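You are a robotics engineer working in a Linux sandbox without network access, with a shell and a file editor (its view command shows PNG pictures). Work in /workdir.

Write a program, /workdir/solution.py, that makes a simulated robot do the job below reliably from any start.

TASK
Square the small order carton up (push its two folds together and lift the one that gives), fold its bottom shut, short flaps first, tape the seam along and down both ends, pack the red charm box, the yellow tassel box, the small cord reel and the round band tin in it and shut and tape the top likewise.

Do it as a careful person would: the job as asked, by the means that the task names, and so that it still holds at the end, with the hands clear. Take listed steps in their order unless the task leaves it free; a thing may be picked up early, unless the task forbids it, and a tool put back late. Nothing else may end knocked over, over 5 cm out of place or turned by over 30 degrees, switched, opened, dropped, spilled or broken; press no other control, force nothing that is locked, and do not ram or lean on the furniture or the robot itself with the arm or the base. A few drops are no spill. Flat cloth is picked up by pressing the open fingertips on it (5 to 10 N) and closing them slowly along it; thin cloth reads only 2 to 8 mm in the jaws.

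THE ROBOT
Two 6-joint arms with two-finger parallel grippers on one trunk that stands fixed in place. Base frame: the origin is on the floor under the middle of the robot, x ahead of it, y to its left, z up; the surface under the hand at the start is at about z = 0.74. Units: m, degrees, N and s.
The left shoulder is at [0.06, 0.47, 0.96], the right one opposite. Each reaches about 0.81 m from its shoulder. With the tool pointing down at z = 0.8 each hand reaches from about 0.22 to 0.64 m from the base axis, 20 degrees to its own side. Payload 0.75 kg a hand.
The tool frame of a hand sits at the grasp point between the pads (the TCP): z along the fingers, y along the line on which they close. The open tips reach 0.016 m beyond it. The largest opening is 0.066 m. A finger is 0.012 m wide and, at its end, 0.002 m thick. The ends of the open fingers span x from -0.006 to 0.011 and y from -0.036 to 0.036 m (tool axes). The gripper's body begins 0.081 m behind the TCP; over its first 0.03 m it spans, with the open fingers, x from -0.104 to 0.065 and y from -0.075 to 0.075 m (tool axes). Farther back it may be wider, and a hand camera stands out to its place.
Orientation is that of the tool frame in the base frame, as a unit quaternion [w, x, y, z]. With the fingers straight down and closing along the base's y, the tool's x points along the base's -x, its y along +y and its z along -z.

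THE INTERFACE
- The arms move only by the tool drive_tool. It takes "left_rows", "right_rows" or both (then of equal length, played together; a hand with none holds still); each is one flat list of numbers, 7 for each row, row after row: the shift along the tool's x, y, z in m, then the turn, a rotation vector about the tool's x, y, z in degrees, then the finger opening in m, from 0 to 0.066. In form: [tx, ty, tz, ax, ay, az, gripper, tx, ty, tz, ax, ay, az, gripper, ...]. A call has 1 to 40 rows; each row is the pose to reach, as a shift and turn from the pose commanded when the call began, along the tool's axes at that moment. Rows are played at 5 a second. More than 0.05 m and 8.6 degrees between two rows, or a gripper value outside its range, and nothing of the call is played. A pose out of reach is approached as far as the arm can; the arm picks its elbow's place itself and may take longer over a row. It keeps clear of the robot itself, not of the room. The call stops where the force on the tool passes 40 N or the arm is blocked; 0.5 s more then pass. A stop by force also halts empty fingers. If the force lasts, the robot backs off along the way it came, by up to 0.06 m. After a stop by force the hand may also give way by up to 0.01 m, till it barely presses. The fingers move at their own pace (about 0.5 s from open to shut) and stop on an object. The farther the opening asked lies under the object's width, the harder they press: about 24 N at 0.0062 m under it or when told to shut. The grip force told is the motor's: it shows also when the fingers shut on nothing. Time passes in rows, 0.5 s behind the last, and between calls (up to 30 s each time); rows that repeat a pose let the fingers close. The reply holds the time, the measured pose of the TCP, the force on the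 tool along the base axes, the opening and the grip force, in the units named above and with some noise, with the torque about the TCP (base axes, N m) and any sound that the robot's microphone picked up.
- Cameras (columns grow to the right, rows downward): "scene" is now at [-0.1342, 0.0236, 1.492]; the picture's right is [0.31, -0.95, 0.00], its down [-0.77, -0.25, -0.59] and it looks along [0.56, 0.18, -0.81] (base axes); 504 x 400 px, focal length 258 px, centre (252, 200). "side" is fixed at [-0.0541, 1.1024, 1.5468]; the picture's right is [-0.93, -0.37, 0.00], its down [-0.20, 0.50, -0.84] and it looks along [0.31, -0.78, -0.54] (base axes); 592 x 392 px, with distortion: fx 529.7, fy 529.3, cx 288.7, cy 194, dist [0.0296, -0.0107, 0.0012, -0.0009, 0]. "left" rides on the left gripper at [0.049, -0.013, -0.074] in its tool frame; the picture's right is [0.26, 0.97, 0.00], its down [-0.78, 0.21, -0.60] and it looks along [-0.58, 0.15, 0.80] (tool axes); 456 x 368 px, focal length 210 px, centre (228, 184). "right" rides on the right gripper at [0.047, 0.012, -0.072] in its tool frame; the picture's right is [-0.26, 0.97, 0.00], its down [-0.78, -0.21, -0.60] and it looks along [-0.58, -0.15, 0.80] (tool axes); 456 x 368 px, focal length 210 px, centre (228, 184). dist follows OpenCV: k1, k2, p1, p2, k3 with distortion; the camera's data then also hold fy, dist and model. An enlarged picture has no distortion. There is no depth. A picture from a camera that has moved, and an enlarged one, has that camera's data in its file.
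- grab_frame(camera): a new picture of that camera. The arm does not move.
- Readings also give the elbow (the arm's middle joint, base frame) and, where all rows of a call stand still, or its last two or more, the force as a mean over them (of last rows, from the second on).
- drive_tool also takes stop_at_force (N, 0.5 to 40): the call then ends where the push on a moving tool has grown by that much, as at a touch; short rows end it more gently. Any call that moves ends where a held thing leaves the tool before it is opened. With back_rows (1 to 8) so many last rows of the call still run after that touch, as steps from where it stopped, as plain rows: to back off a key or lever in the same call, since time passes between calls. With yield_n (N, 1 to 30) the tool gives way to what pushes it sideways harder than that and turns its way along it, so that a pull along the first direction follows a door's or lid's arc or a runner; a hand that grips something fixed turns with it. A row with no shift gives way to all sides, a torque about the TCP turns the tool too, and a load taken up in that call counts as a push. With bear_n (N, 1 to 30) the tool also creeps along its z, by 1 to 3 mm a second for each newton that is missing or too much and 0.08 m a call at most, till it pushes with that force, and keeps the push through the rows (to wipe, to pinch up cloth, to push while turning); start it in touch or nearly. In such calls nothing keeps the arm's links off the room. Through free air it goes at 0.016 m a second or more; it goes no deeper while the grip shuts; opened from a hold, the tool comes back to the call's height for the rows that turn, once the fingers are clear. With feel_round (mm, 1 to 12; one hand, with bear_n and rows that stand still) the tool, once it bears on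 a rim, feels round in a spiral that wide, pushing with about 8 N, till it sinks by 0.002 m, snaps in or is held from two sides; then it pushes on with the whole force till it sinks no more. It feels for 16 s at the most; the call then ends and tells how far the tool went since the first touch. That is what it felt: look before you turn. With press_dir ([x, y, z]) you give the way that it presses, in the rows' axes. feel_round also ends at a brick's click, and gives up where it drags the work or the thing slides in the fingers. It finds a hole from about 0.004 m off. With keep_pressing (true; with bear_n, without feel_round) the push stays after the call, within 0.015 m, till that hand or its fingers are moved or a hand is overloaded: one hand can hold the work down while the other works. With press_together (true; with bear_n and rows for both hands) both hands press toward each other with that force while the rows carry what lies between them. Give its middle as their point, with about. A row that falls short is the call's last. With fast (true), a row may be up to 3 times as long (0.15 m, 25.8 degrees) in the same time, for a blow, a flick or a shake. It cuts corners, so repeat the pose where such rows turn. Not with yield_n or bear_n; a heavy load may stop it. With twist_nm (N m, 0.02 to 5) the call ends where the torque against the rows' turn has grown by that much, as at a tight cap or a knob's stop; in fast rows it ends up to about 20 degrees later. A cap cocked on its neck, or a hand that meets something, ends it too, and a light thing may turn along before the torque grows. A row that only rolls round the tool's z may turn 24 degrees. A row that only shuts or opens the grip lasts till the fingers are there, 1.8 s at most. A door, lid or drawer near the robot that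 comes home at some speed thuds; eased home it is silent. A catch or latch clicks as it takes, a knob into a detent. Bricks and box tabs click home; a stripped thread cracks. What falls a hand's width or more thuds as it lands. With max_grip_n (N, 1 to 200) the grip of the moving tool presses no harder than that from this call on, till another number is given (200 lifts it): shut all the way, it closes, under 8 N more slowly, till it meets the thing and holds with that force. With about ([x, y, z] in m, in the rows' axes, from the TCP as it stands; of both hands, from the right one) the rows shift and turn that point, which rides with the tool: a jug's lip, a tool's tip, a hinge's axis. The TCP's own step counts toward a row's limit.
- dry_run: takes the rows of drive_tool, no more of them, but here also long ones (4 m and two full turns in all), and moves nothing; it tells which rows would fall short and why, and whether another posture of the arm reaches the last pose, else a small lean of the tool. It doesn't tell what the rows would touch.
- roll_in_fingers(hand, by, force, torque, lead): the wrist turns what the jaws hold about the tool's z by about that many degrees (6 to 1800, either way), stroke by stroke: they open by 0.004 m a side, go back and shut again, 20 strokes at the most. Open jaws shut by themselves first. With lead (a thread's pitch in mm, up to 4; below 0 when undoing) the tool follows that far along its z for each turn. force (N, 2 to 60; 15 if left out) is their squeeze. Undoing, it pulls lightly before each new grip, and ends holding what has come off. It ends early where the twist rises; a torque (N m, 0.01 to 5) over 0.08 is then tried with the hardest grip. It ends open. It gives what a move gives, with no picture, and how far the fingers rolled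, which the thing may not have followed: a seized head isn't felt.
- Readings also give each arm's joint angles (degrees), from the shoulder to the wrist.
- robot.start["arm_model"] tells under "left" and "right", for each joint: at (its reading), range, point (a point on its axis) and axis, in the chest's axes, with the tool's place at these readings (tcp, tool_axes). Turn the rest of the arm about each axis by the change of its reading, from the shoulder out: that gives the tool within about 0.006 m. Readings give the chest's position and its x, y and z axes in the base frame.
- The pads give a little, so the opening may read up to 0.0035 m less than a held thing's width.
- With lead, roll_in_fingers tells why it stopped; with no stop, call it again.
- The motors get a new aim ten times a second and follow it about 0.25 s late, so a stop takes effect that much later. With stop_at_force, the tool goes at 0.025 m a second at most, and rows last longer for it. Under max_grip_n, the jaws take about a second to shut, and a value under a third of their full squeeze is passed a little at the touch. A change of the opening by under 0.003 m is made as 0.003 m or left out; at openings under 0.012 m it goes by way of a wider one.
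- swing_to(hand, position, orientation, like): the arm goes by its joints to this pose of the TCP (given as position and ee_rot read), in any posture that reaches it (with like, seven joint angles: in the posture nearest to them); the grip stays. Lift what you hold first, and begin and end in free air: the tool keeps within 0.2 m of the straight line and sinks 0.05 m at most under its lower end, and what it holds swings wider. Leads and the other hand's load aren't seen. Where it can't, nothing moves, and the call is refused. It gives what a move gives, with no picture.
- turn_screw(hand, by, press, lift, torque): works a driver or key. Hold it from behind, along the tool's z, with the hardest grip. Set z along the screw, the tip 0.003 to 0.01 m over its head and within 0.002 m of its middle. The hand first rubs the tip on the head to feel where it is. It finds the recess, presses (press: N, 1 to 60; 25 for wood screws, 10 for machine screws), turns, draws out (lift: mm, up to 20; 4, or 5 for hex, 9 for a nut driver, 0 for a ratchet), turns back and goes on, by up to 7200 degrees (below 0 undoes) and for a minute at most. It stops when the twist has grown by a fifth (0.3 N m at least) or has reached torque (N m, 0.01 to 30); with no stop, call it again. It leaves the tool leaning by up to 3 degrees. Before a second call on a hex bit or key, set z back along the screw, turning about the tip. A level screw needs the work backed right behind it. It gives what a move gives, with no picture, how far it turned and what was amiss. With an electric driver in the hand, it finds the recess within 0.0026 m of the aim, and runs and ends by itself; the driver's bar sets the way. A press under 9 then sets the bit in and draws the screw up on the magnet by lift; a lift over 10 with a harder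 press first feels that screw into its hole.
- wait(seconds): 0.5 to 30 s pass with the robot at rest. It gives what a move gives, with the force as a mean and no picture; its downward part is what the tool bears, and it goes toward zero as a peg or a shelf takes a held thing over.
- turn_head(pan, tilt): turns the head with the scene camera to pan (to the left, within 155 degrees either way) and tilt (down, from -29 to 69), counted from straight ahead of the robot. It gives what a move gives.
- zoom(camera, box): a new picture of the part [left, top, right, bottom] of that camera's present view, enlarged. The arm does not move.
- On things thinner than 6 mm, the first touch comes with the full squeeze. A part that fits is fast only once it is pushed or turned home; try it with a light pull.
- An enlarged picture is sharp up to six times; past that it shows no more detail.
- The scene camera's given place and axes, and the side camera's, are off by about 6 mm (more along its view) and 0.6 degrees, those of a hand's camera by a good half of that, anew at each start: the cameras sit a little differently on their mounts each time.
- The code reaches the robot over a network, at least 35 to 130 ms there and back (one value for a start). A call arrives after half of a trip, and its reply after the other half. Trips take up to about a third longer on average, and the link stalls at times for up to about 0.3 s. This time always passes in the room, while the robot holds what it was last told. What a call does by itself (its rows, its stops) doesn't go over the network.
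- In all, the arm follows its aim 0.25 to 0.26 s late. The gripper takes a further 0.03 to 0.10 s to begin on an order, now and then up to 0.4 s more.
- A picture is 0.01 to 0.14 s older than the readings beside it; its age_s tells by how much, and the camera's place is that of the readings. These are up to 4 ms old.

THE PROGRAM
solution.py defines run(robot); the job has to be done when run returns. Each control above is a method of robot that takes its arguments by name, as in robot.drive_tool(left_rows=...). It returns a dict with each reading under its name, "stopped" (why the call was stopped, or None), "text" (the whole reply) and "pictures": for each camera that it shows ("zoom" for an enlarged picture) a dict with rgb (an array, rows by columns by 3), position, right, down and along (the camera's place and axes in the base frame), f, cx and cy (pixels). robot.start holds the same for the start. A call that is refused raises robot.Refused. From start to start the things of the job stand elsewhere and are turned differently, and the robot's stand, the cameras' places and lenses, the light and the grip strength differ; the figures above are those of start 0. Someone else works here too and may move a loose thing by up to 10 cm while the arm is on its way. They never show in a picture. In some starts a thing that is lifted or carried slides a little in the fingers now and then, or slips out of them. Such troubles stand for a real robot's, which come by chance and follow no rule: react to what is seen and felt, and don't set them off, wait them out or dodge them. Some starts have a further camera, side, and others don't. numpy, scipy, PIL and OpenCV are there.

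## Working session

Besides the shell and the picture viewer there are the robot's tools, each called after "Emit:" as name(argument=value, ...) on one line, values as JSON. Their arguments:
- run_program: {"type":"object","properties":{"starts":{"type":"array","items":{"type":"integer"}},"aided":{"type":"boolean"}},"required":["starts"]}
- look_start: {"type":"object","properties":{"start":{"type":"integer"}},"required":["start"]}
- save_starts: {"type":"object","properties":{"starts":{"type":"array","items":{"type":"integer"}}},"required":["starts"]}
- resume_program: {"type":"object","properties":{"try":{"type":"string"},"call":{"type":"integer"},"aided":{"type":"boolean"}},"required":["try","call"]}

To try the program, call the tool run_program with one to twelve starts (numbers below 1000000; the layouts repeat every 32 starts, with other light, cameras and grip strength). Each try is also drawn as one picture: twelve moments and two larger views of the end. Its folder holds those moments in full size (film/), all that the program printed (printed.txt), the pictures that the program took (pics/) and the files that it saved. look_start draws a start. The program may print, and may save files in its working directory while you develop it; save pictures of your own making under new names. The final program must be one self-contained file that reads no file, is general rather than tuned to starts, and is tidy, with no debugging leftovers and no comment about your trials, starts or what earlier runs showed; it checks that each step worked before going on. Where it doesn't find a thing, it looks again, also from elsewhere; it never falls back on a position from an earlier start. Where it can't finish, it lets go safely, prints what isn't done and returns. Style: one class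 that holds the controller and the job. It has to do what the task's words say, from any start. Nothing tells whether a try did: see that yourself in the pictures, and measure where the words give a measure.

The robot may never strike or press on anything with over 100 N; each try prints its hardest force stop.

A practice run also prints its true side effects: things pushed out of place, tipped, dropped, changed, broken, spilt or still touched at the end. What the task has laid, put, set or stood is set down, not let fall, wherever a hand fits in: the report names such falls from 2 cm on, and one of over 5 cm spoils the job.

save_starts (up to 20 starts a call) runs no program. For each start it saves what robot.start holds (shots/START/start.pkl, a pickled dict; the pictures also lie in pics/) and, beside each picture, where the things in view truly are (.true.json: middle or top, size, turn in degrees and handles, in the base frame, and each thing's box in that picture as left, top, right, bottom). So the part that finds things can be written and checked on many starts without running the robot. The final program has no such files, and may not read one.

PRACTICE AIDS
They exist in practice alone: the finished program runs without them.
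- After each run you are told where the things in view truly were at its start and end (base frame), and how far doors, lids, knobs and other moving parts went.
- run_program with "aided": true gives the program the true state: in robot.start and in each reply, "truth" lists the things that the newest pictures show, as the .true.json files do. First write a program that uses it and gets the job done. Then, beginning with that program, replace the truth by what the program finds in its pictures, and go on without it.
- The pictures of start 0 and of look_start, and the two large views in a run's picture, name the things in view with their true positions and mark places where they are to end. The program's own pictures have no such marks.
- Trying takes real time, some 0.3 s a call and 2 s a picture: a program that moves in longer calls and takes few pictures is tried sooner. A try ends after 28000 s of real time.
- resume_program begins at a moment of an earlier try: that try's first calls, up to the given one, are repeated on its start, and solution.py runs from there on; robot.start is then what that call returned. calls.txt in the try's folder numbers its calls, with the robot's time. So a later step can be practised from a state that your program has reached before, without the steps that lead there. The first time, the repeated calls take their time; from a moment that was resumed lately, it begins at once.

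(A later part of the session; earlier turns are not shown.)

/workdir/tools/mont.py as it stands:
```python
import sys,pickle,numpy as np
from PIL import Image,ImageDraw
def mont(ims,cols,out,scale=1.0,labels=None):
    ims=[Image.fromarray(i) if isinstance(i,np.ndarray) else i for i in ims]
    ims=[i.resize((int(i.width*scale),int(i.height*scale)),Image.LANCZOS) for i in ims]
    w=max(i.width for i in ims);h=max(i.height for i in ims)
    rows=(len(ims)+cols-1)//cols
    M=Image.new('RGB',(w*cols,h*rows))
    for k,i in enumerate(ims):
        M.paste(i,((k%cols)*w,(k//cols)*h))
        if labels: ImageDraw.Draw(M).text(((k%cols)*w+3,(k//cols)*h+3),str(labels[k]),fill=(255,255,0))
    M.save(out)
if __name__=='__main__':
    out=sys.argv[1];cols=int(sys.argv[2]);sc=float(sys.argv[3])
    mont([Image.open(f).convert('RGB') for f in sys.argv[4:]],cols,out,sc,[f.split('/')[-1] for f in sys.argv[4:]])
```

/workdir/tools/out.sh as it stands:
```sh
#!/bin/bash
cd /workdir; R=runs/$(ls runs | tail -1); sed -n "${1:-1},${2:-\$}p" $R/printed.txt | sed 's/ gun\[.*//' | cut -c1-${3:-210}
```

Emit:
run_program(starts=[147,148,149,150,151,152,153,154,155,156,157,158])

```text
start 147: the program ran to its end; ended at 1036 s after 548 calls; force stops 0; side effects: none; picture: runs/104_start147/film.png
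truly, at the start (base frame, m): small order carton middle [0.482, 0.085, 0.742], turned -90.0 degrees; red charm box middle [0.625, 0.243, 0.758], turned -7.0 degrees; small order carton inside top [0.437, 0.085, 0.828], turned -90.0 degrees; yellow tassel box middle [0.554, 0.409, 0.756], turned 67.0 degrees; small cord reel middle [0.407, -0.285, 0.759], turned -90.0 degrees; round band tin middle [0.55, -0.251, 0.755], turned 129.0 degrees; small order carton back bottom flap middle [0.388, -0.085, 0.752], turned to 0.0 degrees (shut 90.0, open 0.0); small order carton back wall middle [0.482, -0.085, 0.752], turned to 178.0 degrees (shut 90.0, open 0.0); small order carton front bottom flap middle [0.388, 0.085, 0.742], turned to 0.0 degrees (shut 90.0, open 0.0); small order carton left wall middle [0.482, 0.12, 0.749], turned to 2.0 degrees (shut 90.0, open 0.0); small order carton left bottom flap middle [0.392, 0.12, 0.749], turned to 0.0 degrees (shut 90.0, open 0.0); small order carton back top flap middle [0.576, -0.085, 0.752], turned to 0.0 degrees (shut 90.0, open 0.0); small order carton left top flap middle [0.572, 0.12, 0.749], turned to 0.0 degrees (shut 90.0, open 0.0); small order carton front top flap middle [0.576, 0.085, 0.742], turned to 0.0 degrees (shut 90.0, open 0.0); white yarn cone middle [0.757, 0.5, 0.807], turned 90.0 degrees; red tape gun middle [0.511, -0.388, 0.769], turned 5.0 degrees
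truly, at the end (base frame, m): small order carton middle [0.431, -0.043, 0.792], turned -38.0 degrees; red charm box middle [0.351, -0.136, 0.765], turned 145.0 degrees; small order carton inside top [0.379, -0.112, 0.748], turned -38.0 degrees; yellow tassel box middle [0.376, -0.056, 0.763], turned -36.0 degrees; small cord reel middle [0.364, -0.139, 0.802], turned -6.0 degrees; round band tin middle [0.359, -0.065, 0.794], turned -96.0 degrees; small order carton back top flap middle [0.355, -0.149, 0.843], turned to 90.1 degrees (shut 90.0, open 0.0); small order carton right top flap middle [0.442, -0.162, 0.835], turned to 96.1 degrees (shut 90.0, open 0.0); small order carton back wall middle [0.328, -0.183, 0.792], turned to 91.2 degrees (shut 90.0, open 0.0); red tape gun middle [0.521, -0.398, 0.769], turned -6.0 degrees; small order carton right wall middle [0.476, -0.188, 0.792], turned to 88.8 degrees (shut 90.0, open 0.0); small order carton front top flap middle [0.405, -0.078, 0.843], turned to 90.3 degrees (shut 90.0, open 0.0); small order carton left top flap middle [0.318, -0.065, 0.839], turned to 90.0 degrees (shut 90.0, open 0.0)
truly, parts that move: small order carton back bottom flap turns from 90 (shut) to 0 (open) degrees: 0 at the start, -3.1 to 90.4 on the way, 90 at the end; small order carton back wall turns from 90 (shut) to 0 (open) degrees: 178 at the start, 45 to 178 on the way, 91.2 at the end; small order carton front bottom flap turns from 90 (shut) to 0 (open) degrees: 0 at the start, -1.7 to 90.4 on the way, 90 at the end; small order carton left wall turns from 90 (shut) to 0 (open) degrees: 2 at the start, 2 to 135 on the way, 88.8 at the end; small order carton left bottom flap turns from 90 (shut) to 0 (open) degrees: 0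 at the start, 0 to 160.5 on the way, 89.7 at the end; small order carton back top flap turns from 90 (shut) to 0 (open) degrees: 0 at the start, -77.7 to 90.4 on the way, 90.1 at the end; small order carton left top flap turns from 90 (shut) to 0 (open) degrees: 0 at the start, -1.7 to 103.8 on the way, 90 at the end; small order carton front top flap turns from 90 (shut) to 0 (open) degrees: 0 at the start, -13.8 to 90.3 on the way, 90.3 at the end

start 148: the program ran to its end; ended at 1407 s after 785 calls; force stops 0; side effects: none; picture: runs/104_start148/film.png
truly, at the start (base frame, m): small order carton middle [0.382, 0.135, 0.742], turned -90.0 degrees; red charm box middle [0.364, 0.463, 0.758], turned 10.0 degrees; small order carton inside top [0.337, 0.135, 0.828], turned -90.0 degrees; yellow tassel box middle [0.471, 0.34, 0.756], turned -71.0 degrees; small cord reel middle [0.282, -0.219, 0.759], turned -9.0 degrees; round band tin middle [0.488, -0.191, 0.755], turned 83.0 degrees; small order carton back bottom flap middle [0.288, -0.035, 0.752], turned to 0.0 degrees (shut 90.0, open 0.0); small order carton back wall middle [0.382, -0.035, 0.752], turned to 178.0 degrees (shut 90.0, open 0.0); small order carton back top flap middle [0.476, -0.035, 0.752], turned to 0.0 degrees (shut 90.0, open 0.0); small order carton front bottom flap middle [0.288, 0.135, 0.742], turned to 0.0 degrees (shut 90.0, open 0.0); small order carton left wall middle [0.382, 0.17, 0.749], turned to 2.0 degrees (shut 90.0, open 0.0); small order carton left bottom flap middle [0.292, 0.17, 0.749], turned to 0.0 degrees (shut 90.0, open 0.0); small order carton left top flap middle [0.472, 0.17, 0.749], turned to 0.0 degrees (shut 90.0, open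 0.0); small order carton front top flap middle [0.476, 0.135, 0.742], turned to 0.0 degrees (shut 90.0, open 0.0); red tape gun middle [0.411, -0.338, 0.769], turned 5.0 degrees
truly, at the end (base frame, m): small order carton middle [0.442, -0.039, 0.792], turned -39.0 degrees; red charm box middle [0.361, -0.127, 0.765], turned -36.0 degrees; small order carton inside top [0.387, -0.106, 0.748], turned -39.0 degrees; yellow tassel box middle [0.387, -0.061, 0.763], turned 142.0 degrees; small cord reel middle [0.369, -0.125, 0.802], turned 26.0 degrees; round band tin middle [0.368, -0.053, 0.794], turned 155.0 degrees; red tape gun middle [0.41, -0.341, 0.769], turned -3.0 degrees; small order carton back top flap middle [0.361, -0.141, 0.843], turned to 90.0 degrees (shut 90.0, open 0.0); small order carton right top flap middle [0.449, -0.157, 0.835], turned to 95.0 degrees (shut 90.0, open 0.0); small order carton back wall middle [0.334, -0.175, 0.792], turned to 90.9 degrees (shut 90.0, open 0.0); small order carton right wall middle [0.482, -0.184, 0.792], turned to 89.1 degrees (shut 90.0, open 0.0); small order carton front top flap middle [0.415, -0.072, 0.843], turned to 90.3 degrees (shut 90.0, open 0.0); small order carton left top flap middle [0.328, -0.056, 0.839], turned to 90.0 degrees (shut 90.0, open 0.0)
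truly, parts that move: small order carton back bottom flap turns from 90 (shut) to 0 (open) degrees: 0 at the start, 0 to 90.4 on the way, 90 at the end; small order carton back wall turns from 90 (shut) to 0 (open) degrees: 178 at the start, 45 to 178 on the way, 90.9 at the end; small order carton back top flap turns from 90 (shut) to 0 (open) degrees: 0 at the start, -78.7 to 90.4 on the way, 90 at the end; small order carton front bottom flap turns from 90 (shut) to 0 (open) degrees: 0 at the start, 0 to 90.5 on the way, 90 at the end; small order carton left wall turns from 90 (shut) to 0 (open) degrees: 2 at the start, 2 to 135 on the way, 89.1 at the end; small order carton left bottom flap turns from 90 (shut) to 0 (open) degrees: 0 at the start, 0 to 155.2 on the way, 89.7 at the end; small order carton left top flap turns from 90 (shut) to 0 (open) degrees: 0 at the start, 0 to 109.3 on the way, 90 at the end; small order carton front top flap turns from 90 (shut) to 0 (open) degrees: 0 at the start, -14.5 to 90.3 on the way, 90.3 at the end
Trying again to tape the bottom, because the tape does not cover the seam and the near end.
Trying again to tape the top, because the tape does not cover the seam and the near end.

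start 149: the program ran to its end; ended at 1470 s after 857 calls; force stops 1, the hardest at 41 N; side effects: none; picture: runs/104_start149/film.png
truly, at the start (base frame, m): small order carton middle [0.382, 0.085, 0.742], turned -90.0 degrees; red charm box middle [0.314, 0.348, 0.758], turned -11.0 degrees; small order carton inside top [0.337, 0.085, 0.828], turned -90.0 degrees; yellow tassel box middle [0.47, 0.308, 0.756], turned -64.0 degrees; small cord reel middle [0.503, -0.247, 0.759], turned -64.0 degrees; round band tin middle [0.368, -0.247, 0.755], turned -72.0 degrees; small order carton left wall middle [0.382, 0.12, 0.749], turned to 2.0 degrees (shut 90.0, open 0.0); small order carton left top flap middle [0.472, 0.12, 0.749], turned to 0.0 degrees (shut 90.0, open 0.0); small order carton back bottom flap middle [0.288, -0.085, 0.752], turned to 0.0 degrees (shut 90.0, open 0.0); small order carton left bottom flap middle [0.292, 0.12, 0.749], turned to 0.0 degrees (shut 90.0, open 0.0); small order carton front top flap middle [0.476, 0.085, 0.742], turned to 0.0 degrees (shut 90.0, open 0.0); small order carton back wall middle [0.382, -0.085, 0.752], turned to 178.0 degrees (shut 90.0, open 0.0); small order carton front bottom flap middle [0.288, 0.085, 0.742], turned to 0.0 degrees (shut 90.0, open 0.0); small order carton back top flap middle [0.476, -0.085, 0.752], turned to 0.0 degrees (shut 90.0, open 0.0); white yarn cone middle [0.657, 0.5, 0.807], turned 90.0 degrees; gold yarn cone middle [0.747, 0.37, 0.807], turned 90.0 degrees
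truly, at the end (base frame, m): small order carton middle [0.431, -0.057, 0.792], turned -39.0 degrees; red charm box middle [0.342, -0.14, 0.765], turned -42.0 degrees; small order carton inside top [0.376, -0.125, 0.748], turned -39.0 degrees; yellow tassel box middle [0.381, -0.075, 0.763], turned 140.0 degrees; small cord reel middle [0.355, -0.147, 0.802], turned 111.0 degrees; round band tin middle [0.347, -0.069, 0.794], turned -19.0 degrees; small order carton back top flap middle [0.348, -0.158, 0.843], turned to 90.3 degrees (shut 90.0, open 0.0); red tape gun middle [0.405, -0.485, 0.767], turned -75.0 degrees; small order carton right top flap middle [0.437, -0.174, 0.835], turned to 95.7 degrees (shut 90.0, open 0.0); small order carton back wall middle [0.321, -0.192, 0.792], turned to 89.9 degrees (shut 90.0, open 0.0); small order carton right wall middle [0.471, -0.202, 0.792], turned to 90.1 degrees (shut 90.0, open 0.0); small order carton front top flap middle [0.404, -0.091, 0.843], turned to 90.3 degrees (shut 90.0, open 0.0); small order carton left top flap middle [0.315, -0.075, 0.839], turned to 90.0 degrees (shut 90.0, open 0.0); small order carton back bottom flap middle [0.348, -0.158, 0.742], turned to 90.0 degrees (shut 90.0, open 0.0)
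truly, parts that move: small order carton left wall turns from 90 (shut) to 0 (open) degrees: 2 at the start, 2 to 135 on the way, 90.1 at the end; small order carton left top flap turns from 90 (shut) to 0 (open) degrees: 0 at the start, 0 to 106.6 on the way, 90 at the end; small order carton back bottom flap turns from 90 (shut) to 0 (open) degrees: 0 at the start, -2 to 90.6 on the way, 90 at the end; small order carton left bottom flap turns from 90 (shut) to 0 (open) degrees: 0 at the start, 0 to 159.4 on the way, 89.7 at the end; small order carton front top flap turns from 90 (shut) to 0 (open) degrees: 0 at the start, -13.2 to 90.3 on the way, 90.3 at the end; small order carton back wall turns from 90 (shut) to 0 (open) degrees: 178 at the start, 45 to 178 on the way, 89.9 at the end; small order carton front bottom flap turns from 90 (shut) to 0 (open) degrees: 0 at the start, -2.2 to 90.6 on the way, 90 at the end; small order carton back top flap turns from 90 (shut) to 0 (open) degrees: 0 at the start, -80.2 to 90.6 on the way, 90.3 at the end
Trying again to make room, because the round band tin is not in the hand.
Trying again to square the carton, because stopped in row 8 (right hand): the force on the tool passed its limit at 41 N (the readings are from after the stop).
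Trying again to tape the top, because the tape gun is not in the hand.
Trying again to tape the top, because the tape gun is not to be found.
Trying again to tape the top, because the tape gun is not to be found.
Trying again to tape the top, because the tape gun is not to be found.
Trying again to tape the top, because the tape gun is not where it was seen.
Trying again to tape the top, because the tape gun is not to be found.
Trying again to tape the top, because the tape gun is not to be found.
Stopped because the tape gun is not where it was seen. Not done: tape the top.

start 150: the program ran to its end; ended at 1250 s after 698 calls; force stops 0; side effects: none; picture: runs/104_start150/film.png
truly, at the start (base frame, m): small order carton middle [0.432, 0.035, 0.742], turned -90.0 degrees; red charm box middle [0.332, 0.293, 0.758], turned 89.0 degrees; small order carton inside top [0.387, 0.035, 0.828], turned -90.0 degrees; yellow tassel box middle [0.544, 0.222, 0.756], turned -153.0 degrees; small cord reel middle [0.329, -0.31, 0.759], turned -69.0 degrees; round band tin middle [0.5, -0.307, 0.755], turned 21.0 degrees; small order carton left bottom flap middle [0.342, 0.07, 0.749], turned to 0.0 degrees (shut 90.0, open 0.0); small order carton back bottom flap middle [0.338, -0.135, 0.752], turned to 0.0 degrees (shut 90.0, open 0.0); small order carton left wall middle [0.432, 0.07, 0.749], turned to 2.0 degrees (shut 90.0, open 0.0); small order carton back wall middle [0.432, -0.135, 0.752], turned to 178.0 degrees (shut 90.0, open 0.0); small order carton front bottom flap middle [0.338, 0.035, 0.742], turned to 0.0 degrees (shut 90.0, open 0.0); small order carton left top flap middle [0.522, 0.07, 0.749], turned to 0.0 degrees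 (shut 90.0, open 0.0); small order carton front top flap middle [0.526, 0.035, 0.742], turned to 0.0 degrees (shut 90.0, open 0.0); small order carton back top flap middle [0.526, -0.135, 0.752], turned to 0.0 degrees (shut 90.0, open 0.0); red tape gun middle [0.461, -0.438, 0.769], turned 5.0 degrees
truly, at the end (base frame, m): small order carton middle [0.409, -0.05, 0.792], turned -34.0 degrees; red charm box middle [0.34, -0.14, 0.765], turned -32.0 degrees; small order carton inside top [0.361, -0.122, 0.748], turned -34.0 degrees; yellow tassel box middle [0.364, -0.075, 0.763], turned -33.0 degrees; small cord reel middle [0.347, -0.147, 0.802], turned 15.0 degrees; round band tin middle [0.342, -0.073, 0.794], turned -170.0 degrees; small order carton back top flap middle [0.339, -0.16, 0.843], turned to 90.2 degrees (shut 90.0, open 0.0); small order carton right top flap middle [0.427, -0.168, 0.835], turned to 96.0 degrees (shut 90.0, open 0.0); red tape gun middle [0.462, -0.426, 0.769], turned 15.0 degrees; small order carton back wall middle [0.315, -0.196, 0.792], turned to 91.0 degrees (shut 90.0, open 0.0); small order carton right wall middle [0.463, -0.191, 0.792], turned to 89.0 degrees (shut 90.0, open 0.0); small order carton front top flap middle [0.385, -0.086, 0.843], turned to 90.3 degrees (shut 90.0, open 0.0); small order carton left top flap middle [0.297, -0.079, 0.839], turned to 90.1 degrees (shut 90.0, open 0.0)
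truly, parts that move: small order carton left bottom flap turns from 90 (shut) to 0 (open) degrees: 0 at the start, 0 to 153.3 on the way, 89.7 at the end; small order carton back bottom flap turns from 90 (shut) to 0 (open) degrees: 0 at the start, 0 to 90.4 on the way, 90 at the end; small order carton left wall turns from 90 (shut) to 0 (open) degrees: 2 at the start, 2 to 135 on the way, 89 at the end; small order carton back wall turns from 90 (shut) to 0 (open) degrees: 178 at the start, 45 to 178 on the way, 91 at the end; small order carton front bottom flap turns from 90 (shut) to 0 (open) degrees: 0 at the start, 0 to 90.7 on the way, 90 at the end; small order carton left top flap turns from 90 (shut) to 0 (open) degrees: 0 at the start, 0 to 109.3 on the way, 90.1 at the end; small order carton front top flap turns from 90 (shut) to 0 (open) degrees: 0 at the start, -12.9 to 90.3 on the way, 90.3 at the end; small order carton back top flap turns from 90 (shut) to 0 (open) degrees: 0 at the start, -79.8 to 90.4 on the way, 90.2 at the end
Trying again to pack the yellow tassel box, because a finger landed on something beside the yellow tassel box.
Trying again to fold the far top flap, because the far flap did not fold.

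start 151: the program ran to its end; ended at 1337 s after 734 calls; force stops 1, the hardest at 43 N; side effects: round band tin was let fall 5 cm into its place; picture: runs/104_start151/film.png
truly, at the start (base frame, m): small order carton middle [0.388, 0.124, 0.742], turned -96.0 degrees; red charm box middle [0.334, 0.393, 0.758], turned 154.0 degrees; small order carton inside top [0.343, 0.129, 0.828], turned -96.0 degrees; yellow tassel box middle [0.482, 0.415, 0.756], turned -111.0 degrees; small cord reel middle [0.479, -0.216, 0.759], turned -105.0 degrees; round band tin middle [0.563, -0.166, 0.755], turned -166.0 degrees; small order carton back wall middle [0.369, -0.044, 0.752], turned to 178.0 degrees (shut 90.0, open 0.0); small order carton back bottom flap middle [0.275, -0.034, 0.752], turned to 0.0 degrees (shut 90.0, open 0.0); small order carton back top flap middle [0.462, -0.055, 0.752], turned to 0.0 degrees (shut 90.0, open 0.0); small order carton left wall middle [0.391, 0.159, 0.749], turned to 2.0 degrees (shut 90.0, open 0.0); small order carton front bottom flap middle [0.294, 0.135, 0.742], turned to 0.0 degrees (shut 90.0, open 0.0); small order carton left bottom flap middle [0.302, 0.169, 0.749], turned to 0.0 degrees (shut 90.0, open 0.0); small order carton left top flap middle [0.481, 0.149, 0.749], turned to 0.0 degrees (shut 90.0, open 0.0); small order carton front top flap middle [0.481, 0.114, 0.742], turned to 0.0 degrees (shut 90.0, open 0.0); carton leaflet middle [0.742, 0.143, 0.873], turned -87.0 degrees; red tape gun middle [0.527, -0.376, 0.769], turned 7.0 degrees
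truly, at the end (base frame, m): small order carton middle [0.414, -0.056, 0.792], turned -35.0 degrees; red charm box middle [0.338, -0.143, 0.765], turned -33.0 degrees; small order carton inside top [0.364, -0.127, 0.748], turned -35.0 degrees; yellow tassel box middle [0.373, -0.079, 0.763], turned 145.0 degrees; small cord reel middle [0.354, -0.156, 0.802], turned 88.0 degrees; round band tin middle [0.36, -0.065, 0.794], turned 5.0 degrees; small order carton back top flap middle [0.342, -0.165, 0.843], turned to 90.2 degrees (shut 90.0, open 0.0); small order carton right top flap middle [0.429, -0.174, 0.835], turned to 94.9 degrees (shut 90.0, open 0.0); small order carton back wall middle [0.317, -0.2, 0.792], turned to 91.1 degrees (shut 90.0, open 0.0); small order carton right wall middle [0.465, -0.198, 0.792], turned to 88.9 degrees (shut 90.0, open 0.0); small order carton front top flap middle [0.389, -0.092, 0.843], turned to 90.3 degrees (shut 90.0, open 0.0); red tape gun middle [0.54, -0.385, 0.769], turned -3.0 degrees; small order carton left top flap middle [0.301, -0.082, 0.839], turned to 90.1 degrees (shut 90.0, open 0.0); small order carton back bottom flap middle [0.342, -0.165, 0.742], turned to 90.0 degrees (shut 90.0, open 0.0)
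truly, parts that move: small order carton back wall turns from 90 (shut) to 0 (open) degrees: 178 at the start, 45 to 178 on the way, 91.1 at the end; small order carton back bottom flap turns from 90 (shut) to 0 (open) degrees: 0 at the start, 0 to 90.4 on the way, 90 at the end; small order carton back top flap turns from 90 (shut) to 0 (open) degrees: 0 at the start, -75.4 to 90.4 on the way, 90.2 at the end; small order carton left wall turns from 90 (shut) to 0 (open) degrees: 2 at the start, 2 to 135 on the way, 88.9 at the end; small order carton front bottom flap turns from 90 (shut) to 0 (open) degrees: 0 at the start, 0 to 90.8 on the way, 90 at the end; small order carton left bottom flap turns from 90 (shut) to 0 (open) degrees: 0 at the start, 0 to 153.2 on the way, 89.7 at the end; small order carton left top flap turns from 90 (shut) to 0 (open) degrees: 0 at the start, 0 to 109.3 on the way, 90.1 at the end; small order carton front top flap turns from 90 (shut) to 0 (open) degrees: 0 at the start, -12 to 90.3 on the way, 90.3 at the end
Trying again to square the carton, because stopped in row 8 (right hand): the force on the tool passed its limit at 43 N (the readings are from after the stop).
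Trying again to pack the round band tin, because the round band tin is not in the hand.
Trying again to fold the far top flap, because the far flap did not fold.

start 152: the program ran to its end; ended at 879 s after 555 calls; force stops 1, the hardest at 45 N; side effects: none; picture: runs/104_start152/film.png
truly, at the start (base frame, m): red charm box middle [0.353, 0.168, 0.758], turned 125.0 degrees; small order carton inside top [0.437, -0.065, 0.828], turned -90.0 degrees; yellow tassel box middle [0.481, 0.173, 0.756], turned 112.0 degrees; small cord reel middle [0.327, -0.412, 0.759], turned -27.0 degrees; round band tin middle [0.586, -0.407, 0.755], turned 59.0 degrees; small order carton left bottom flap middle [0.392, -0.03, 0.749], turned to 0.0 degrees (shut 90.0, open 0.0); small order carton front bottom flap middle [0.388, -0.065, 0.742], turned to 0.0 degrees (shut 90.0, open 0.0); small order carton left wall middle [0.482, -0.03, 0.749], turned to 2.0 degrees (shut 90.0, open 0.0); small order carton back bottom flap middle [0.388, -0.235, 0.752], turned to 0.0 degrees (shut 90.0, open 0.0); small order carton back wall middle [0.482, -0.235, 0.752], turned to 178.0 degrees (shut 90.0, open 0.0); small order carton left top flap middle [0.572, -0.03, 0.749], turned to 0.0 degrees (shut 90.0, open 0.0); small order carton front top flap middle [0.576, -0.065, 0.742], turned to 0.0 degrees (shut 90.0, open 0.0); small order carton back top flap middle [0.576, -0.235, 0.752], turned to 0.0 degrees (shut 90.0, open 0.0)
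truly, at the end (base frame, m): small order carton middle [0.466, 0.028, 0.792], turned -90.0 degrees; red charm box middle [0.348, 0.253, 0.758], turned 125.0 degrees; small order carton inside top [0.379, 0.027, 0.748], turned -90.0 degrees; yellow tassel box middle [0.525, 0.106, 0.756], turned 112.0 degrees; small cord reel middle [0.327, -0.412, 0.759], turned -27.0 degrees; round band tin middle [0.586, -0.407, 0.755], turned 59.0 degrees; small order carton left top flap middle [0.378, 0.147, 0.882], turned to 1.1 degrees (shut 90.0, open 0.0); small order carton right top flap middle [0.381, -0.096, 0.882], turned to 0.0 degrees (shut 90.0, open 0.0); small order carton left wall middle [0.378, 0.147, 0.792], turned to 88.8 degrees (shut 90.0, open 0.0); red tape gun middle [0.512, -0.535, 0.769], turned 8.0 degrees
truly, parts that move: small order carton left bottom flap turns from 90 (shut) to 0 (open) degrees: 0 at the start, 0 to 159.2 on the way, 92.9 at the end; small order carton front bottom flap turns from 90 (shut) to 0 (open) degrees: 0 at the start, 0 to 90.7 on the way, 90.3 at the end; small order carton left wall turns from 90 (shut) to 0 (open) degrees: 2 at the start, 2 to 135 on the way, 88.8 at the end; small order carton back bottom flap turns from 90 (shut) to 0 (open) degrees: 0 at the start, 0 to 90.6 on the way, 90.4 at the end; small order carton back wall turns from 90 (shut) to 0 (open) degrees: 178 at the start, 45 to 178 on the way, 91.2 at the end; small order carton left top flap turns from 90 (shut) to 0 (open) degrees: 0 at the start, 0 to 1.9 on the way, 1.1 at the end; small order carton front top flap turns from 90 (shut) to 0 (open) degrees: 0 at the start, -12.4 to 8.6 on the way, -0.3 at the end; small order carton back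 top flap turns from 90 (shut) to 0 (open) degrees: 0 at the start, -77.4 to 11.3 on the way, -44.5 at the end
Trying again to tape the bottom, because the tape does not cover the seam and the near end.
Trying again to pack the yellow tassel box, because stopped in row 2 (left hand): the force on the tool passed its limit at 45 N (the readings are from after the stop).
Trying again to pack the yellow tassel box, because the yellow tassel box is not to be found.
Trying again to pack the yellow tassel box, because the yellow tassel box is not to be found.
Trying again to pack the yellow tassel box, because the yellow tassel box is not to be found.
Trying again to pack the yellow tassel box, because the yellow tassel box is not to be found.
Trying again to pack the yellow tassel box, because the yellow tassel box is not to be found.
Trying again to pack the yellow tassel box, because the yellow tassel box is not to be found.
Stopped because the yellow tassel box is not to be found. Not done: pack the yellow tassel box; pack the red charm box; pack the round band tin; pack the small cord reel; fold the short top flaps; fold the near top flap; fold the far top flap; tape the top.

start 153: the program ran to its end; ended at 1207 s after 684 calls; force stops 0; side effects: none; picture: runs/104_start153/film.png
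truly, at the start (base frame, m): small order carton middle [0.412, 0.124, 0.742], turned -85.0 degrees; red charm box middle [0.337, 0.363, 0.758], turned -141.0 degrees; small order carton inside top [0.368, 0.121, 0.828], turned -85.0 degrees; yellow tassel box middle [0.552, 0.297, 0.756], turned 173.0 degrees; small cord reel middle [0.375, -0.211, 0.759], turned -54.0 degrees; round band tin middle [0.497, -0.199, 0.755], turned -117.0 degrees; small order carton left bottom flap middle [0.32, 0.152, 0.749], turned to 0.0 degrees (shut 90.0, open 0.0); small order carton left wall middle [0.409, 0.159, 0.749], turned to 2.0 degrees (shut 90.0, open 0.0); small order carton front bottom flap middle [0.319, 0.117, 0.742], turned to 0.0 degrees (shut 90.0, open 0.0); small order carton back bottom flap middle [0.333, -0.053, 0.752], turned to 0.0 degrees (shut 90.0, open 0.0); small order carton left top flap middle [0.499, 0.167, 0.749], turned to 0.0 degrees (shut 90.0, open 0.0); small order carton back wall middle [0.426, -0.045, 0.752], turned to 178.0 degrees (shut 90.0, open 0.0); small order carton front top flap middle [0.506, 0.132, 0.742], turned to 0.0 degrees (shut 90.0, open 0.0); small order carton back top flap middle [0.52, -0.037, 0.752], turned to 0.0 degrees (shut 90.0, open 0.0)
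truly, at the end (base frame, m): small order carton middle [0.428, -0.048, 0.792], turned -36.0 degrees; red charm box middle [0.352, -0.137, 0.765], turned 148.0 degrees; small order carton inside top [0.378, -0.119, 0.748], turned -36.0 degrees; yellow tassel box middle [0.378, -0.072, 0.763], turned -30.0 degrees; small cord reel middle [0.363, -0.141, 0.802], turned 27.0 degrees; round band tin middle [0.367, -0.074, 0.794], turned -65.0 degrees; small order carton back top flap middle [0.355, -0.156, 0.843], turned to 90.2 degrees (shut 90.0, open 0.0); small order carton right top flap middle [0.443, -0.166, 0.835], turned to 95.8 degrees (shut 90.0, open 0.0); small order carton back wall middle [0.329, -0.191, 0.792], turned to 91.0 degrees (shut 90.0, open 0.0); red tape gun middle [0.51, -0.386, 0.769], turned -13.0 degrees; small order carton right wall middle [0.478, -0.191, 0.792], turned to 89.0 degrees (shut 90.0, open 0.0); small order carton front top flap middle [0.403, -0.083, 0.843], turned to 90.3 degrees (shut 90.0, open 0.0); small order carton left top flap middle [0.315, -0.073, 0.839], turned to 90.0 degrees (shut 90.0, open 0.0)
truly, parts that move: small order carton left bottom flap turns from 90 (shut) to 0 (open) degrees: 0 at the start, 0 to 156.2 on the way, 89.7 at the end; small order carton left wall turns from 90 (shut) to 0 (open) degrees: 2 at the start, 2 to 135 on the way, 89 at the end; small order carton front bottom flap turns from 90 (shut) to 0 (open) degrees: 0 at the start, -2.5 to 90.5 on the way, 90 at the end; small order carton back bottom flap turns from 90 (shut) to 0 (open) degrees: 0 at the start, -2.8 to 90.4 on the way, 90 at the end; small order carton left top flap turns from 90 (shut) to 0 (open) degrees: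 0 at the start, 0 to 97.1 on the way, 90 at the end; small order carton back wall turns from 90 (shut) to 0 (open) degrees: 178 at the start, 45 to 178 on the way, 91 at the end; small order carton front top flap turns from 90 (shut) to 0 (open) degrees: 0 at the start, -15.8 to 90.3 on the way, 90.3 at the end; small order carton back top flap turns from 90 (shut) to 0 (open) degrees: 0 at the start, -74.3 to 90.4 on the way, 90.2 at the end

start 154: the program ran to its end; ended at 1198 s after 632 calls; force stops 0; side effects: none; picture: runs/104_start154/film.png
truly, at the start (base frame, m): small order carton middle [0.446, 0.036, 0.742], turned -89.0 degrees; red charm box middle [0.431, 0.269, 0.758], turned -68.0 degrees; small order carton inside top [0.401, 0.035, 0.828], turned -89.0 degrees; yellow tassel box middle [0.561, 0.282, 0.756], turned 82.0 degrees; small cord reel middle [0.358, -0.329, 0.759], turned 150.0 degrees; round band tin middle [0.506, -0.326, 0.755], turned 6.0 degrees; small order carton left bottom flap middle [0.355, 0.069, 0.749], turned to 0.0 degrees (shut 90.0, open 0.0); small order carton front bottom flap middle [0.352, 0.033, 0.742], turned to 0.0 degrees (shut 90.0, open 0.0); small order carton left wall middle [0.445, 0.071, 0.749], turned to 2.0 degrees (shut 90.0, open 0.0); small order carton back bottom flap middle [0.356, -0.136, 0.752], turned to 0.0 degrees (shut 90.0, open 0.0); small order carton left top flap middle [0.535, 0.073, 0.749], turned to 0.0 degrees (shut 90.0, open 0.0); small order carton back wall middle [0.449, -0.134, 0.752], turned to 178.0 degrees (shut 90.0, open 0.0); small order carton front top flap middle [0.539, 0.038, 0.742], turned to 0.0 degrees (shut 90.0, open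 0.0); small order carton back top flap middle [0.543, -0.132, 0.752], turned to 0.0 degrees (shut 90.0, open 0.0)
truly, at the end (base frame, m): small order carton middle [0.438, -0.058, 0.792], turned -41.0 degrees; red charm box middle [0.346, -0.135, 0.764], turned 140.0 degrees; small order carton inside top [0.381, -0.123, 0.748], turned -41.0 degrees; yellow tassel box middle [0.388, -0.069, 0.763], turned 137.0 degrees; round band tin middle [0.361, -0.069, 0.794], turned 97.0 degrees; small order carton back top flap middle [0.354, -0.158, 0.843], turned to 90.2 degrees (shut 90.0, open 0.0); small order carton right top flap middle [0.441, -0.177, 0.837], turned to 92.5 degrees (shut 90.0, open 0.0); small order carton back wall middle [0.326, -0.191, 0.792], turned to 91.0 degrees (shut 90.0, open 0.0); red tape gun middle [0.477, -0.466, 0.769], turned 12.0 degrees; small order carton right wall middle [0.473, -0.204, 0.792], turned to 89.0 degrees (shut 90.0, open 0.0); small order carton front top flap middle [0.409, -0.091, 0.843], turned to 90.3 degrees (shut 90.0, open 0.0); small order carton left top flap middle [0.323, -0.072, 0.839], turned to 90.1 degrees (shut 90.0, open 0.0)
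truly, parts that move: small order carton left bottom flap turns from 90 (shut) to 0 (open) degrees: 0 at the start, 0 to 159.6 on the way, 89.7 at the end; small order carton front bottom flap turns from 90 (shut) to 0 (open) degrees: 0 at the start, 0 to 90.6 on the way, 90 at the end; small order carton left wall turns from 90 (shut) to 0 (open) degrees: 2 at the start, 2 to 135 on the way, 89 at the end; small order carton back bottom flap turns from 90 (shut) to 0 (open) degrees: 0 at the start, 0 to 90.4 on the way, 90 at the end; small order carton left top flap turns from 90 (shut) to 0 (open) degrees: 0 at the start, 0 to 106.9 on the way, 90.1 at the end; small order carton back wall turns from 90 (shut) to 0 (open) degrees: 178 at the start, 45 to 178 on the way, 91 at the end; small order carton front top flap turns from 90 (shut) to 0 (open) degrees: 0 at the start, -12.4 to 90.3 on the way, 90.3 at the end; small order carton back top flap turns from 90 (shut) to 0 (open) degrees: 0 at the start, -77 to 90.3 on the way, 90.2 at the end
Trying again to square the carton, because the fold did not give.

start 155: the program ran to its end; ended at 1300 s after 689 calls; force stops 0; side effects: none; picture: runs/104_start155/film.png
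truly, at the start (base frame, m): red charm box middle [0.32, 0.327, 0.758], turned -97.0 degrees; small order carton inside top [0.505, 0.02, 0.828], turned 173.0 degrees; yellow tassel box middle [0.478, 0.34, 0.756], turned -10.0 degrees; small cord reel middle [0.283, -0.311, 0.759], turned -137.0 degrees; round band tin middle [0.402, -0.325, 0.755], turned -90.0 degrees; small order carton back bottom flap middle [0.342, 0.09, 0.752], turned to 0.0 degrees (shut 90.0, open 0.0); small order carton back wall middle [0.331, -0.003, 0.752], turned to 178.0 degrees (shut 90.0, open 0.0); small order carton front bottom flap middle [0.511, 0.069, 0.742], turned to 0.0 degrees (shut 90.0, open 0.0); small order carton back top flap middle [0.319, -0.096, 0.752], turned to 0.0 degrees (shut 90.0, open 0.0); small order carton left bottom flap middle [0.545, 0.061, 0.749], turned to 0.0 degrees (shut 90.0, open 0.0); small order carton front top flap middle [0.488, -0.117, 0.742], turned to 0.0 degrees (shut 90.0, open 0.0); small order carton left wall middle [0.534, -0.028, 0.749], turned to 2.0 degrees (shut 90.0, open 0.0); small order carton left top flap middle [0.523, -0.117, 0.749], turned to 0.0 degrees (shut 90.0, open 0.0); red tape gun middle [0.411, -0.438, 0.769], turned 5.0 degrees; white yarn cone middle [0.657, 0.45, 0.807], turned 90.0 degrees; gold yarn cone middle [0.747, 0.32, 0.807], turned 90.0 degrees
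truly, at the end (base frame, m): small order carton middle [0.429, -0.053, 0.792], turned -39.0 degrees; red charm box middle [0.344, -0.141, 0.765], turned 143.0 degrees; small order carton inside top [0.374, -0.12, 0.748], turned -39.0 degrees; yellow tassel box middle [0.382, -0.077, 0.763], turned -36.0 degrees; small cord reel middle [0.354, -0.142, 0.802], turned -108.0 degrees; round band tin middle [0.351, -0.065, 0.794], turned 104.0 degrees; red tape gun middle [0.413, -0.429, 0.769], turned 14.0 degrees; small order carton back top flap middle [0.347, -0.155, 0.843], turned to 90.0 degrees (shut 90.0, open 0.0); small order carton right top flap middle [0.435, -0.171, 0.834], turned to 97.2 degrees (shut 90.0, open 0.0); small order carton back wall middle [0.32, -0.189, 0.792], turned to 90.8 degrees (shut 90.0, open 0.0); small order carton right wall middle [0.468, -0.198, 0.792], turned to 89.2 degrees (shut 90.0, open 0.0); small order carton front top flap middle [0.401, -0.087, 0.843], turned to 90.3 degrees (shut 90.0, open 0.0); small order carton left top flap middle [0.314, -0.071, 0.839], turned to 90.0 degrees (shut 90.0, open 0.0)
truly, parts that move: small order carton back bottom flap turns from 90 (shut) to 0 (open) degrees: 0 at the start, 0 to 90.6 on the way, 90 at the end; small order carton back wall turns from 90 (shut) to 0 (open) degrees: 178 at the start, 45 to 178 on the way, 90.8 at the end; small order carton front bottom flap turns from 90 (shut) to 0 (open) degrees: 0 at the start, 0 to 90.5 on the way, 90 at the end; small order carton back top flap turns from 90 (shut) to 0 (open) degrees: 0 at the start, -80.1 to 90.6 on the way, 90 at the end; small order carton left bottom flap turns from 90 (shut) to 0 (open) degrees: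 0 at the start, 0 to 157.2 on the way, 89.7 at the end; small order carton front top flap turns from 90 (shut) to 0 (open) degrees: 0 at the start, -13.3 to 90.3 on the way, 90.3 at the end; small order carton left wall turns from 90 (shut) to 0 (open) degrees: 2 at the start, 2 to 135 on the way, 89.2 at the end; small order carton left top flap turns from 90 (shut) to 0 (open) degrees: 0 at the start, 0 to 108.6 on the way, 90 at the end

start 156: the program ran to its end; ended at 1571 s after 886 calls; force stops 0; side effects: order tassels was dropped, not set down; yellow tassel box was let fall 6 cm into its place; picture: runs/104_start156/film.png
truly, at the start (base frame, m): small order carton middle [0.411, 0.186, 0.742], turned -77.0 degrees; red charm box middle [0.352, 0.4, 0.758], turned -57.0 degrees; small order carton inside top [0.368, 0.176, 0.828], turned -77.0 degrees; yellow tassel box middle [0.602, 0.398, 0.756], turned 74.0 degrees; small cord reel middle [0.35, -0.154, 0.759], turned 115.0 degrees; round band tin middle [0.496, -0.173, 0.755], turned -84.0 degrees; small order carton back bottom flap middle [0.358, -0.001, 0.752], turned to 0.0 degrees (shut 90.0, open 0.0); small order carton back wall middle [0.449, 0.02, 0.752], turned to 178.0 degrees (shut 90.0, open 0.0); small order carton front bottom flap middle [0.32, 0.165, 0.742], turned to 0.0 degrees (shut 90.0, open 0.0); small order carton left bottom flap middle [0.316, 0.2, 0.749], turned to 0.0 degrees (shut 90.0, open 0.0); small order carton left wall middle [0.404, 0.22, 0.749], turned to 2.0 degrees (shut 90.0, open 0.0); small order carton left top flap middle [0.491, 0.24, 0.749], turned to 0.0 degrees (shut 90.0, open 0.0); small order carton back top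 flap middle [0.54, 0.041, 0.752], turned to 0.0 degrees (shut 90.0, open 0.0); small order carton front top flap middle [0.503, 0.206, 0.742], turned to 0.0 degrees (shut 90.0, open 0.0)
truly, at the end (base frame, m): small order carton middle [0.437, -0.047, 0.792], turned -38.0 degrees; red charm box middle [0.346, -0.131, 0.764], turned 147.0 degrees; small order carton inside top [0.383, -0.115, 0.748], turned -38.0 degrees; yellow tassel box middle [0.396, -0.064, 0.763], turned -36.0 degrees; small cord reel middle [0.354, -0.134, 0.801], turned -148.0 degrees; round band tin middle [0.349, -0.07, 0.791], turned 6.0 degrees; small order carton back top flap middle [0.357, -0.15, 0.843], turned to 90.2 degrees (shut 90.0, open 0.0); small order carton right top flap middle [0.445, -0.165, 0.839], turned to 90.4 degrees (shut 90.0, open 0.0); small order carton back wall middle [0.33, -0.184, 0.792], turned to 90.7 degrees (shut 90.0, open 0.0); red tape gun middle [0.502, -0.38, 0.769], turned -1.0 degrees; small order carton right wall middle [0.479, -0.192, 0.792], turned to 89.3 degrees (shut 90.0, open 0.0); small order carton front top flap middle [0.41, -0.081, 0.843], turned to 90.3 degrees (shut 90.0, open 0.0); small order carton left top flap middle [0.322, -0.066, 0.839], turned to 90.0 degrees (shut 90.0, open 0.0)
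truly, parts that move: small order carton back bottom flap turns from 90 (shut) to 0 (open) degrees: 0 at the start, 0 to 90.3 on the way, 90 at the end; small order carton back wall turns from 90 (shut) to 0 (open) degrees: 178 at the start, 45 to 178 on the way, 90.7 at the end; small order carton front bottom flap turns from 90 (shut) to 0 (open) degrees: 0 at the start, 0 to 90.3 on the way, 90 at the end; small order carton left bottom flap turns from 90 (shut) to 0 (open) degrees: 0 at the start, 0 to 161.3 on the way, 89.7 at the end; small order carton left wall turns from 90 (shut) to 0 (open) degrees: 2 at the start, 2 to 135 on the way, 89.3 at the end; small order carton left top flap turns from 90 (shut) to 0 (open) degrees: 0 at the start, 0 to 99.7 on the way, 90 at the end; small order carton back top flap turns from 90 (shut) to 0 (open) degrees: 0 at the start, -79.2 to 90.3 on the way, 90.2 at the end; small order carton front top flap turns from 90 (shut) to 0 (open) degrees: 0 at the start, -13.5 to 90.3 on the way, 90.3 at the end
Trying again to make room, because the red charm box is not in the hand.
Trying again to tape the bottom, because the tape does not cover the seam and the near end.
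Trying again to tape the bottom, because the tape gun is not in the hand.
Trying again to tape the top, because the tape does not cover the seam and the near end.

start 157: the program ran to its end; ended at 1343 s after 719 calls; force stops 0; side effects: none; picture: runs/104_start157/film.png
truly, at the start (base frame, m): red charm box middle [0.362, 0.211, 0.758], turned 143.0 degrees; small order carton inside top [0.437, 0.035, 0.828], turned -90.0 degrees; yellow tassel box middle [0.606, 0.255, 0.756], turned -60.0 degrees; small cord reel middle [0.352, -0.301, 0.759], turned -29.0 degrees; round band tin middle [0.509, -0.313, 0.755], turned 100.0 degrees; small order carton left bottom flap middle [0.392, 0.07, 0.749], turned to 0.0 degrees (shut 90.0, open 0.0); small order carton left wall middle [0.482, 0.07, 0.749], turned to 2.0 degrees (shut 90.0, open 0.0); small order carton front bottom flap middle [0.388, 0.035, 0.742], turned to 0.0 degrees (shut 90.0, open 0.0); small order carton left top flap middle [0.572, 0.07, 0.749], turned to 0.0 degrees (shut 90.0, open 0.0); small order carton front top flap middle [0.576, 0.035, 0.742], turned to 0.0 degrees (shut 90.0, open 0.0); small order carton back bottom flap middle [0.388, -0.135, 0.752], turned to 0.0 degrees (shut 90.0, open 0.0); small order carton right bottom flap middle [0.392, -0.17, 0.745], turned to -0.0 degrees (shut 90.0, open 0.0); small order carton back wall middle [0.482, -0.135, 0.752], turned to 178.0 degrees (shut 90.0, open 0.0); small order carton right wall middle [0.482, -0.17, 0.745], turned to 2.0 degrees (shut 90.0, open 0.0); small order carton back top flap middle [0.576, -0.135, 0.752], turned to 0.0 degrees (shut 90.0, open 0.0); small order carton right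 top flap middle [0.572, -0.17, 0.745], turned to -0.0 degrees (shut 90.0, open 0.0)
truly, at the end (base frame, m): small order carton middle [0.427, -0.057, 0.792], turned -39.0 degrees; red charm box middle [0.341, -0.143, 0.765], turned 145.0 degrees; small order carton inside top [0.373, -0.124, 0.748], turned -39.0 degrees; yellow tassel box middle [0.375, -0.079, 0.763], turned -36.0 degrees; small cord reel middle [0.352, -0.146, 0.802], turned 55.0 degrees; round band tin middle [0.347, -0.074, 0.794], turned -111.0 degrees; small order carton back top flap middle [0.347, -0.16, 0.843], turned to 90.0 degrees (shut 90.0, open 0.0); small order carton right top flap middle [0.435, -0.175, 0.834], turned to 96.2 degrees (shut 90.0, open 0.0); small order carton back wall middle [0.32, -0.193, 0.792], turned to 90.7 degrees (shut 90.0, open 0.0); small order carton right wall middle [0.468, -0.202, 0.792], turned to 89.3 degrees (shut 90.0, open 0.0); red tape gun middle [0.518, -0.432, 0.769], turned 12.0 degrees; small order carton front top flap middle [0.4, -0.091, 0.843], turned to 90.3 degrees (shut 90.0, open 0.0); small order carton left top flap middle [0.313, -0.075, 0.839], turned to 90.0 degrees (shut 90.0, open 0.0); small order carton back bottom flap middle [0.347, -0.16, 0.742], turned to 90.0 degrees (shut 90.0, open 0.0); small order carton right bottom flap middle [0.435, -0.175, 0.745], turned to 89.7 degrees (shut 90.0, open 0.0)
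truly, parts that move: small order carton left bottom flap turns from 90 (shut) to 0 (open) degrees: 0 at the start, 0 to 159.1 on the way, 89.7 at the end; small order carton left wall turns from 90 (shut) to 0 (open) degrees: 2 at the start, 2 to 135 on the way, 89.3 at the end; small order carton front bottom flap turns from 90 (shut) to 0 (open) degrees: 0 at the start, 0 to 90.6 on the way, 90 at the end; small order carton left top flap turns from 90 (shut) to 0 (open) degrees: 0 at the start, 0 to 109.1 on the way, 90 at the end; small order carton front top flap turns from 90 (shut) to 0 (open) degrees: 0 at the start, -14 to 90.3 on the way, 90.3 at the end; small order carton back bottom flap turns from 90 (shut) to 0 (open) degrees: 0 at the start, 0 to 90.4 on the way, 90 at the end; small order carton right bottom flap turns from 90 (shut) to 0 (open) degrees: -0 at the start, -0 to 156.5 on the way, 89.7 at the end; small order carton back wall turns from 90 (shut) to 0 (open) degrees: 178 at the start, 45 to 178 on the way, 90.7 at the end
Trying again to tape the top, because the tape does not cover the seam and the near end.

start 158: the program ran to its end; ended at 1136 s after 640 calls; force stops 1, the hardest at 47 N; side effects: none; picture: runs/104_start158/film.png
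truly, at the start (base frame, m): small order carton middle [0.391, 0.121, 0.742], turned -68.0 degrees; red charm box middle [0.353, 0.405, 0.758], turned -108.0 degrees; small order carton inside top [0.35, 0.104, 0.828], turned -68.0 degrees; yellow tassel box middle [0.614, 0.361, 0.756], turned -176.0 degrees; small cord reel middle [0.335, -0.265, 0.759], turned -12.0 degrees; round band tin middle [0.638, -0.13, 0.755], turned 96.0 degrees; small order carton back bottom flap middle [0.369, -0.072, 0.752], turned to 0.0 degrees (shut 90.0, open 0.0); small order carton back wall middle [0.456, -0.036, 0.752], turned to 178.0 degrees (shut 90.0, open 0.0); small order carton front bottom flap middle [0.304, 0.085, 0.742], turned to 0.0 degrees (shut 90.0, open 0.0); small order carton left bottom flap middle [0.295, 0.119, 0.749], turned to 0.0 degrees (shut 90.0, open 0.0); small order carton back top flap middle [0.543, 0.0, 0.752], turned to 0.0 degrees (shut 90.0, open 0.0); small order carton left top flap middle [0.461, 0.188, 0.749], turned to 0.0 degrees (shut 90.0, open 0.0); small order carton left wall middle [0.378, 0.154, 0.749], turned to 2.0 degrees (shut 90.0, open 0.0); small order carton front top flap middle [0.478, 0.157, 0.742], turned to 0.0 degrees (shut 90.0, open 0.0); white yarn cone middle [0.707, 0.55, 0.807], turned 90.0 degrees; red tape gun middle [0.541, -0.335, 0.769], turned -2.0 degrees
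truly, at the end (base frame, m): small order carton middle [0.434, -0.056, 0.792], turned -41.0 degrees; red charm box middle [0.347, -0.136, 0.765], turned 136.0 degrees; small order carton inside top [0.377, -0.121, 0.748], turned -41.0 degrees; yellow tassel box middle [0.378, -0.07, 0.763], turned 136.0 degrees; small cord reel middle [0.359, -0.148, 0.802], turned 62.0 degrees; round band tin middle [0.356, -0.071, 0.794], turned -158.0 degrees; small order carton back top flap middle [0.35, -0.156, 0.843], turned to 90.2 degrees (shut 90.0, open 0.0); small order carton right top flap middle [0.437, -0.175, 0.834], turned to 96.8 degrees (shut 90.0, open 0.0); small order carton back wall middle [0.322, -0.189, 0.792], turned to 91.2 degrees (shut 90.0, open 0.0); small order carton right wall middle [0.469, -0.203, 0.792], turned to 88.8 degrees (shut 90.0, open 0.0); small order carton front top flap middle [0.405, -0.088, 0.843], turned to 90.3 degrees (shut 90.0, open 0.0); red tape gun middle [0.545, -0.332, 0.769], turned 1.0 degrees; small order carton left top flap middle [0.319, -0.07, 0.839], turned to 90.0 degrees (shut 90.0, open 0.0)
truly, parts that move: small order carton back bottom flap turns from 90 (shut) to 0 (open) degrees: 0 at the start, 0 to 90.4 on the way, 90 at the end; small order carton back wall turns from 90 (shut) to 0 (open) degrees: 178 at the start, 45 to 178 on the way, 91.2 at the end; small order carton front bottom flap turns from 90 (shut) to 0 (open) degrees: 0 at the start, 0 to 90.6 on the way, 90 at the end; small order carton left bottom flap turns from 90 (shut) to 0 (open) degrees: 0 at the start, 0 to 156.6 on the way, 89.7 at the end; small order carton back top flap turns from 90 (shut) to 0 (open) degrees: 0 at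 the start, -77.1 to 90.4 on the way, 90.2 at the end; small order carton left top flap turns from 90 (shut) to 0 (open) degrees: 0 at the start, 0 to 108.6 on the way, 90 at the end; small order carton left wall turns from 90 (shut) to 0 (open) degrees: 2 at the start, 2 to 135 on the way, 88.8 at the end; small order carton front top flap turns from 90 (shut) to 0 (open) degrees: 0 at the start, -12.7 to 90.3 on the way, 90.3 at the end
Trying again to square the carton, because stopped in row 3 (left hand): the force on the tool passed its limit at 47 N (the readings are from after the stop).
```

```bash
cd /workdir; grep -c "tape does not" runs/09[69]_start*/printed.txt | tr '\n' ' ' | sed 's/runs\///g; s/\/printed.txt//g'; echo; cat > tools/zl.py <<'E'
"""zl.py run t0 t1: zoom/hand pictures with call numbers between two robot times"""
import sys,glob
run=sorted(glob.glob(f'runs/{sys.argv[1]}*'))[0]; calls=[l.split() for l in open(run+'/calls.txt')]
zf=sorted(f for f in glob.glob(run+'/pics/*_zoom.png')); zz=[c for c in calls if c[3]=='zoom'][-len(zf):]
m={c[0]:f.split('/')[-1][:-9] for c,f in zip(zz,zf)}
print(' '.join(f"{c[0]}@{c[1]}{c[3][0]}{'='+m[c[0]] if c[0] in m else ''}" for c in calls if float(sys.argv[2])<=float(c[1])<=float(sys.argv[3])))
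E
grep wait runs/104_start156/calls.txt | awk '{printf "%s@%s ",$1,$2}'; echo; grep wait runs/104_start151/calls.txt | awk '{printf "%s@%s ",$1,$2}'; echo;  grep wait runs/104_start152/calls.txt | awk '{printf "%s@%s ",$1,$2}'; echo; grep wait runs/104_start149/calls.txt | awk '{printf "%s@%s ",$1,$2}'
```

```text
096_start123:0 096_start124:1 096_start125:10 096_start126:0 096_start127:0 096_start128:0 096_start129:0 096_start130:0 096_start131:0 096_start132:0 096_start133:0 096_start134:0 099_start135:0 099_start136:0 099_start137:0 099_start138:0 099_start139:0 099_start140:0 099_start141:0 099_start142:0 099_start143:0 099_start144:0 099_start145:0 099_start146:0 
52@51.8 71@75.5 97@107.7 123@140.5 149@214.6 188@289.4 196@325.0 245@417.7 268@449.1 356@604.7 388@658.5 498@883.2 501@901.2 525@932.5 552@971.9 587@1020.0 629@1071.8 659@1133.9 667@1171.6 703@1249.7 729@1284.4 822@1442.7 
55@52.2 79@82.9 124@188.8 166@265.4 174@301.2 196@364.6 242@428.7 345@647.1 348@665.1 372@696.5 406@743.1 440@790.6 465@816.6 496@866.0 539@953.0 547@991.8 624@1147.3 671@1211.8 
56@54.1 81@86.2 109@154.7 147@225.4 155@261.0 179@325.7 219@384.9 308@542.0 421@771.2 424@789.2 
54@53.6 74@79.5 96@110.3 139@214.2 177@288.1 185@323.5 207@386.6 252@451.1 358@672.2 361@690.2 385@723.6 413@765.6 442@805.7 474@850.0 503@909.6 511@948.0 534@1012.0 558@1043.2 
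```

Emit:
save_starts(starts=[0])

```text
shots/0: start.pkl, pics/000_scene.true.json, pics/000_right.true.json, pics/000_left.true.json, pics/000_side.true.json
```

```bash
cd /workdir; cmp solution.py final_104.py && echo same; ls -l --time-style=full-iso runs/104_start158/film.png; python3 tools/mont.py view/a.png 4 0.55 $(for s in 147 148 149 150 151 152 153 154 155 156 157 158; do ls runs/104_start$s/pics/*_zoom.png | sort -V | tail -1; done)
```

```text
same
-rw-r--r-- 1 agent agent 1149452 1970-01-01 00:00:00.000000000 +0000 runs/104_start158/film.png
```

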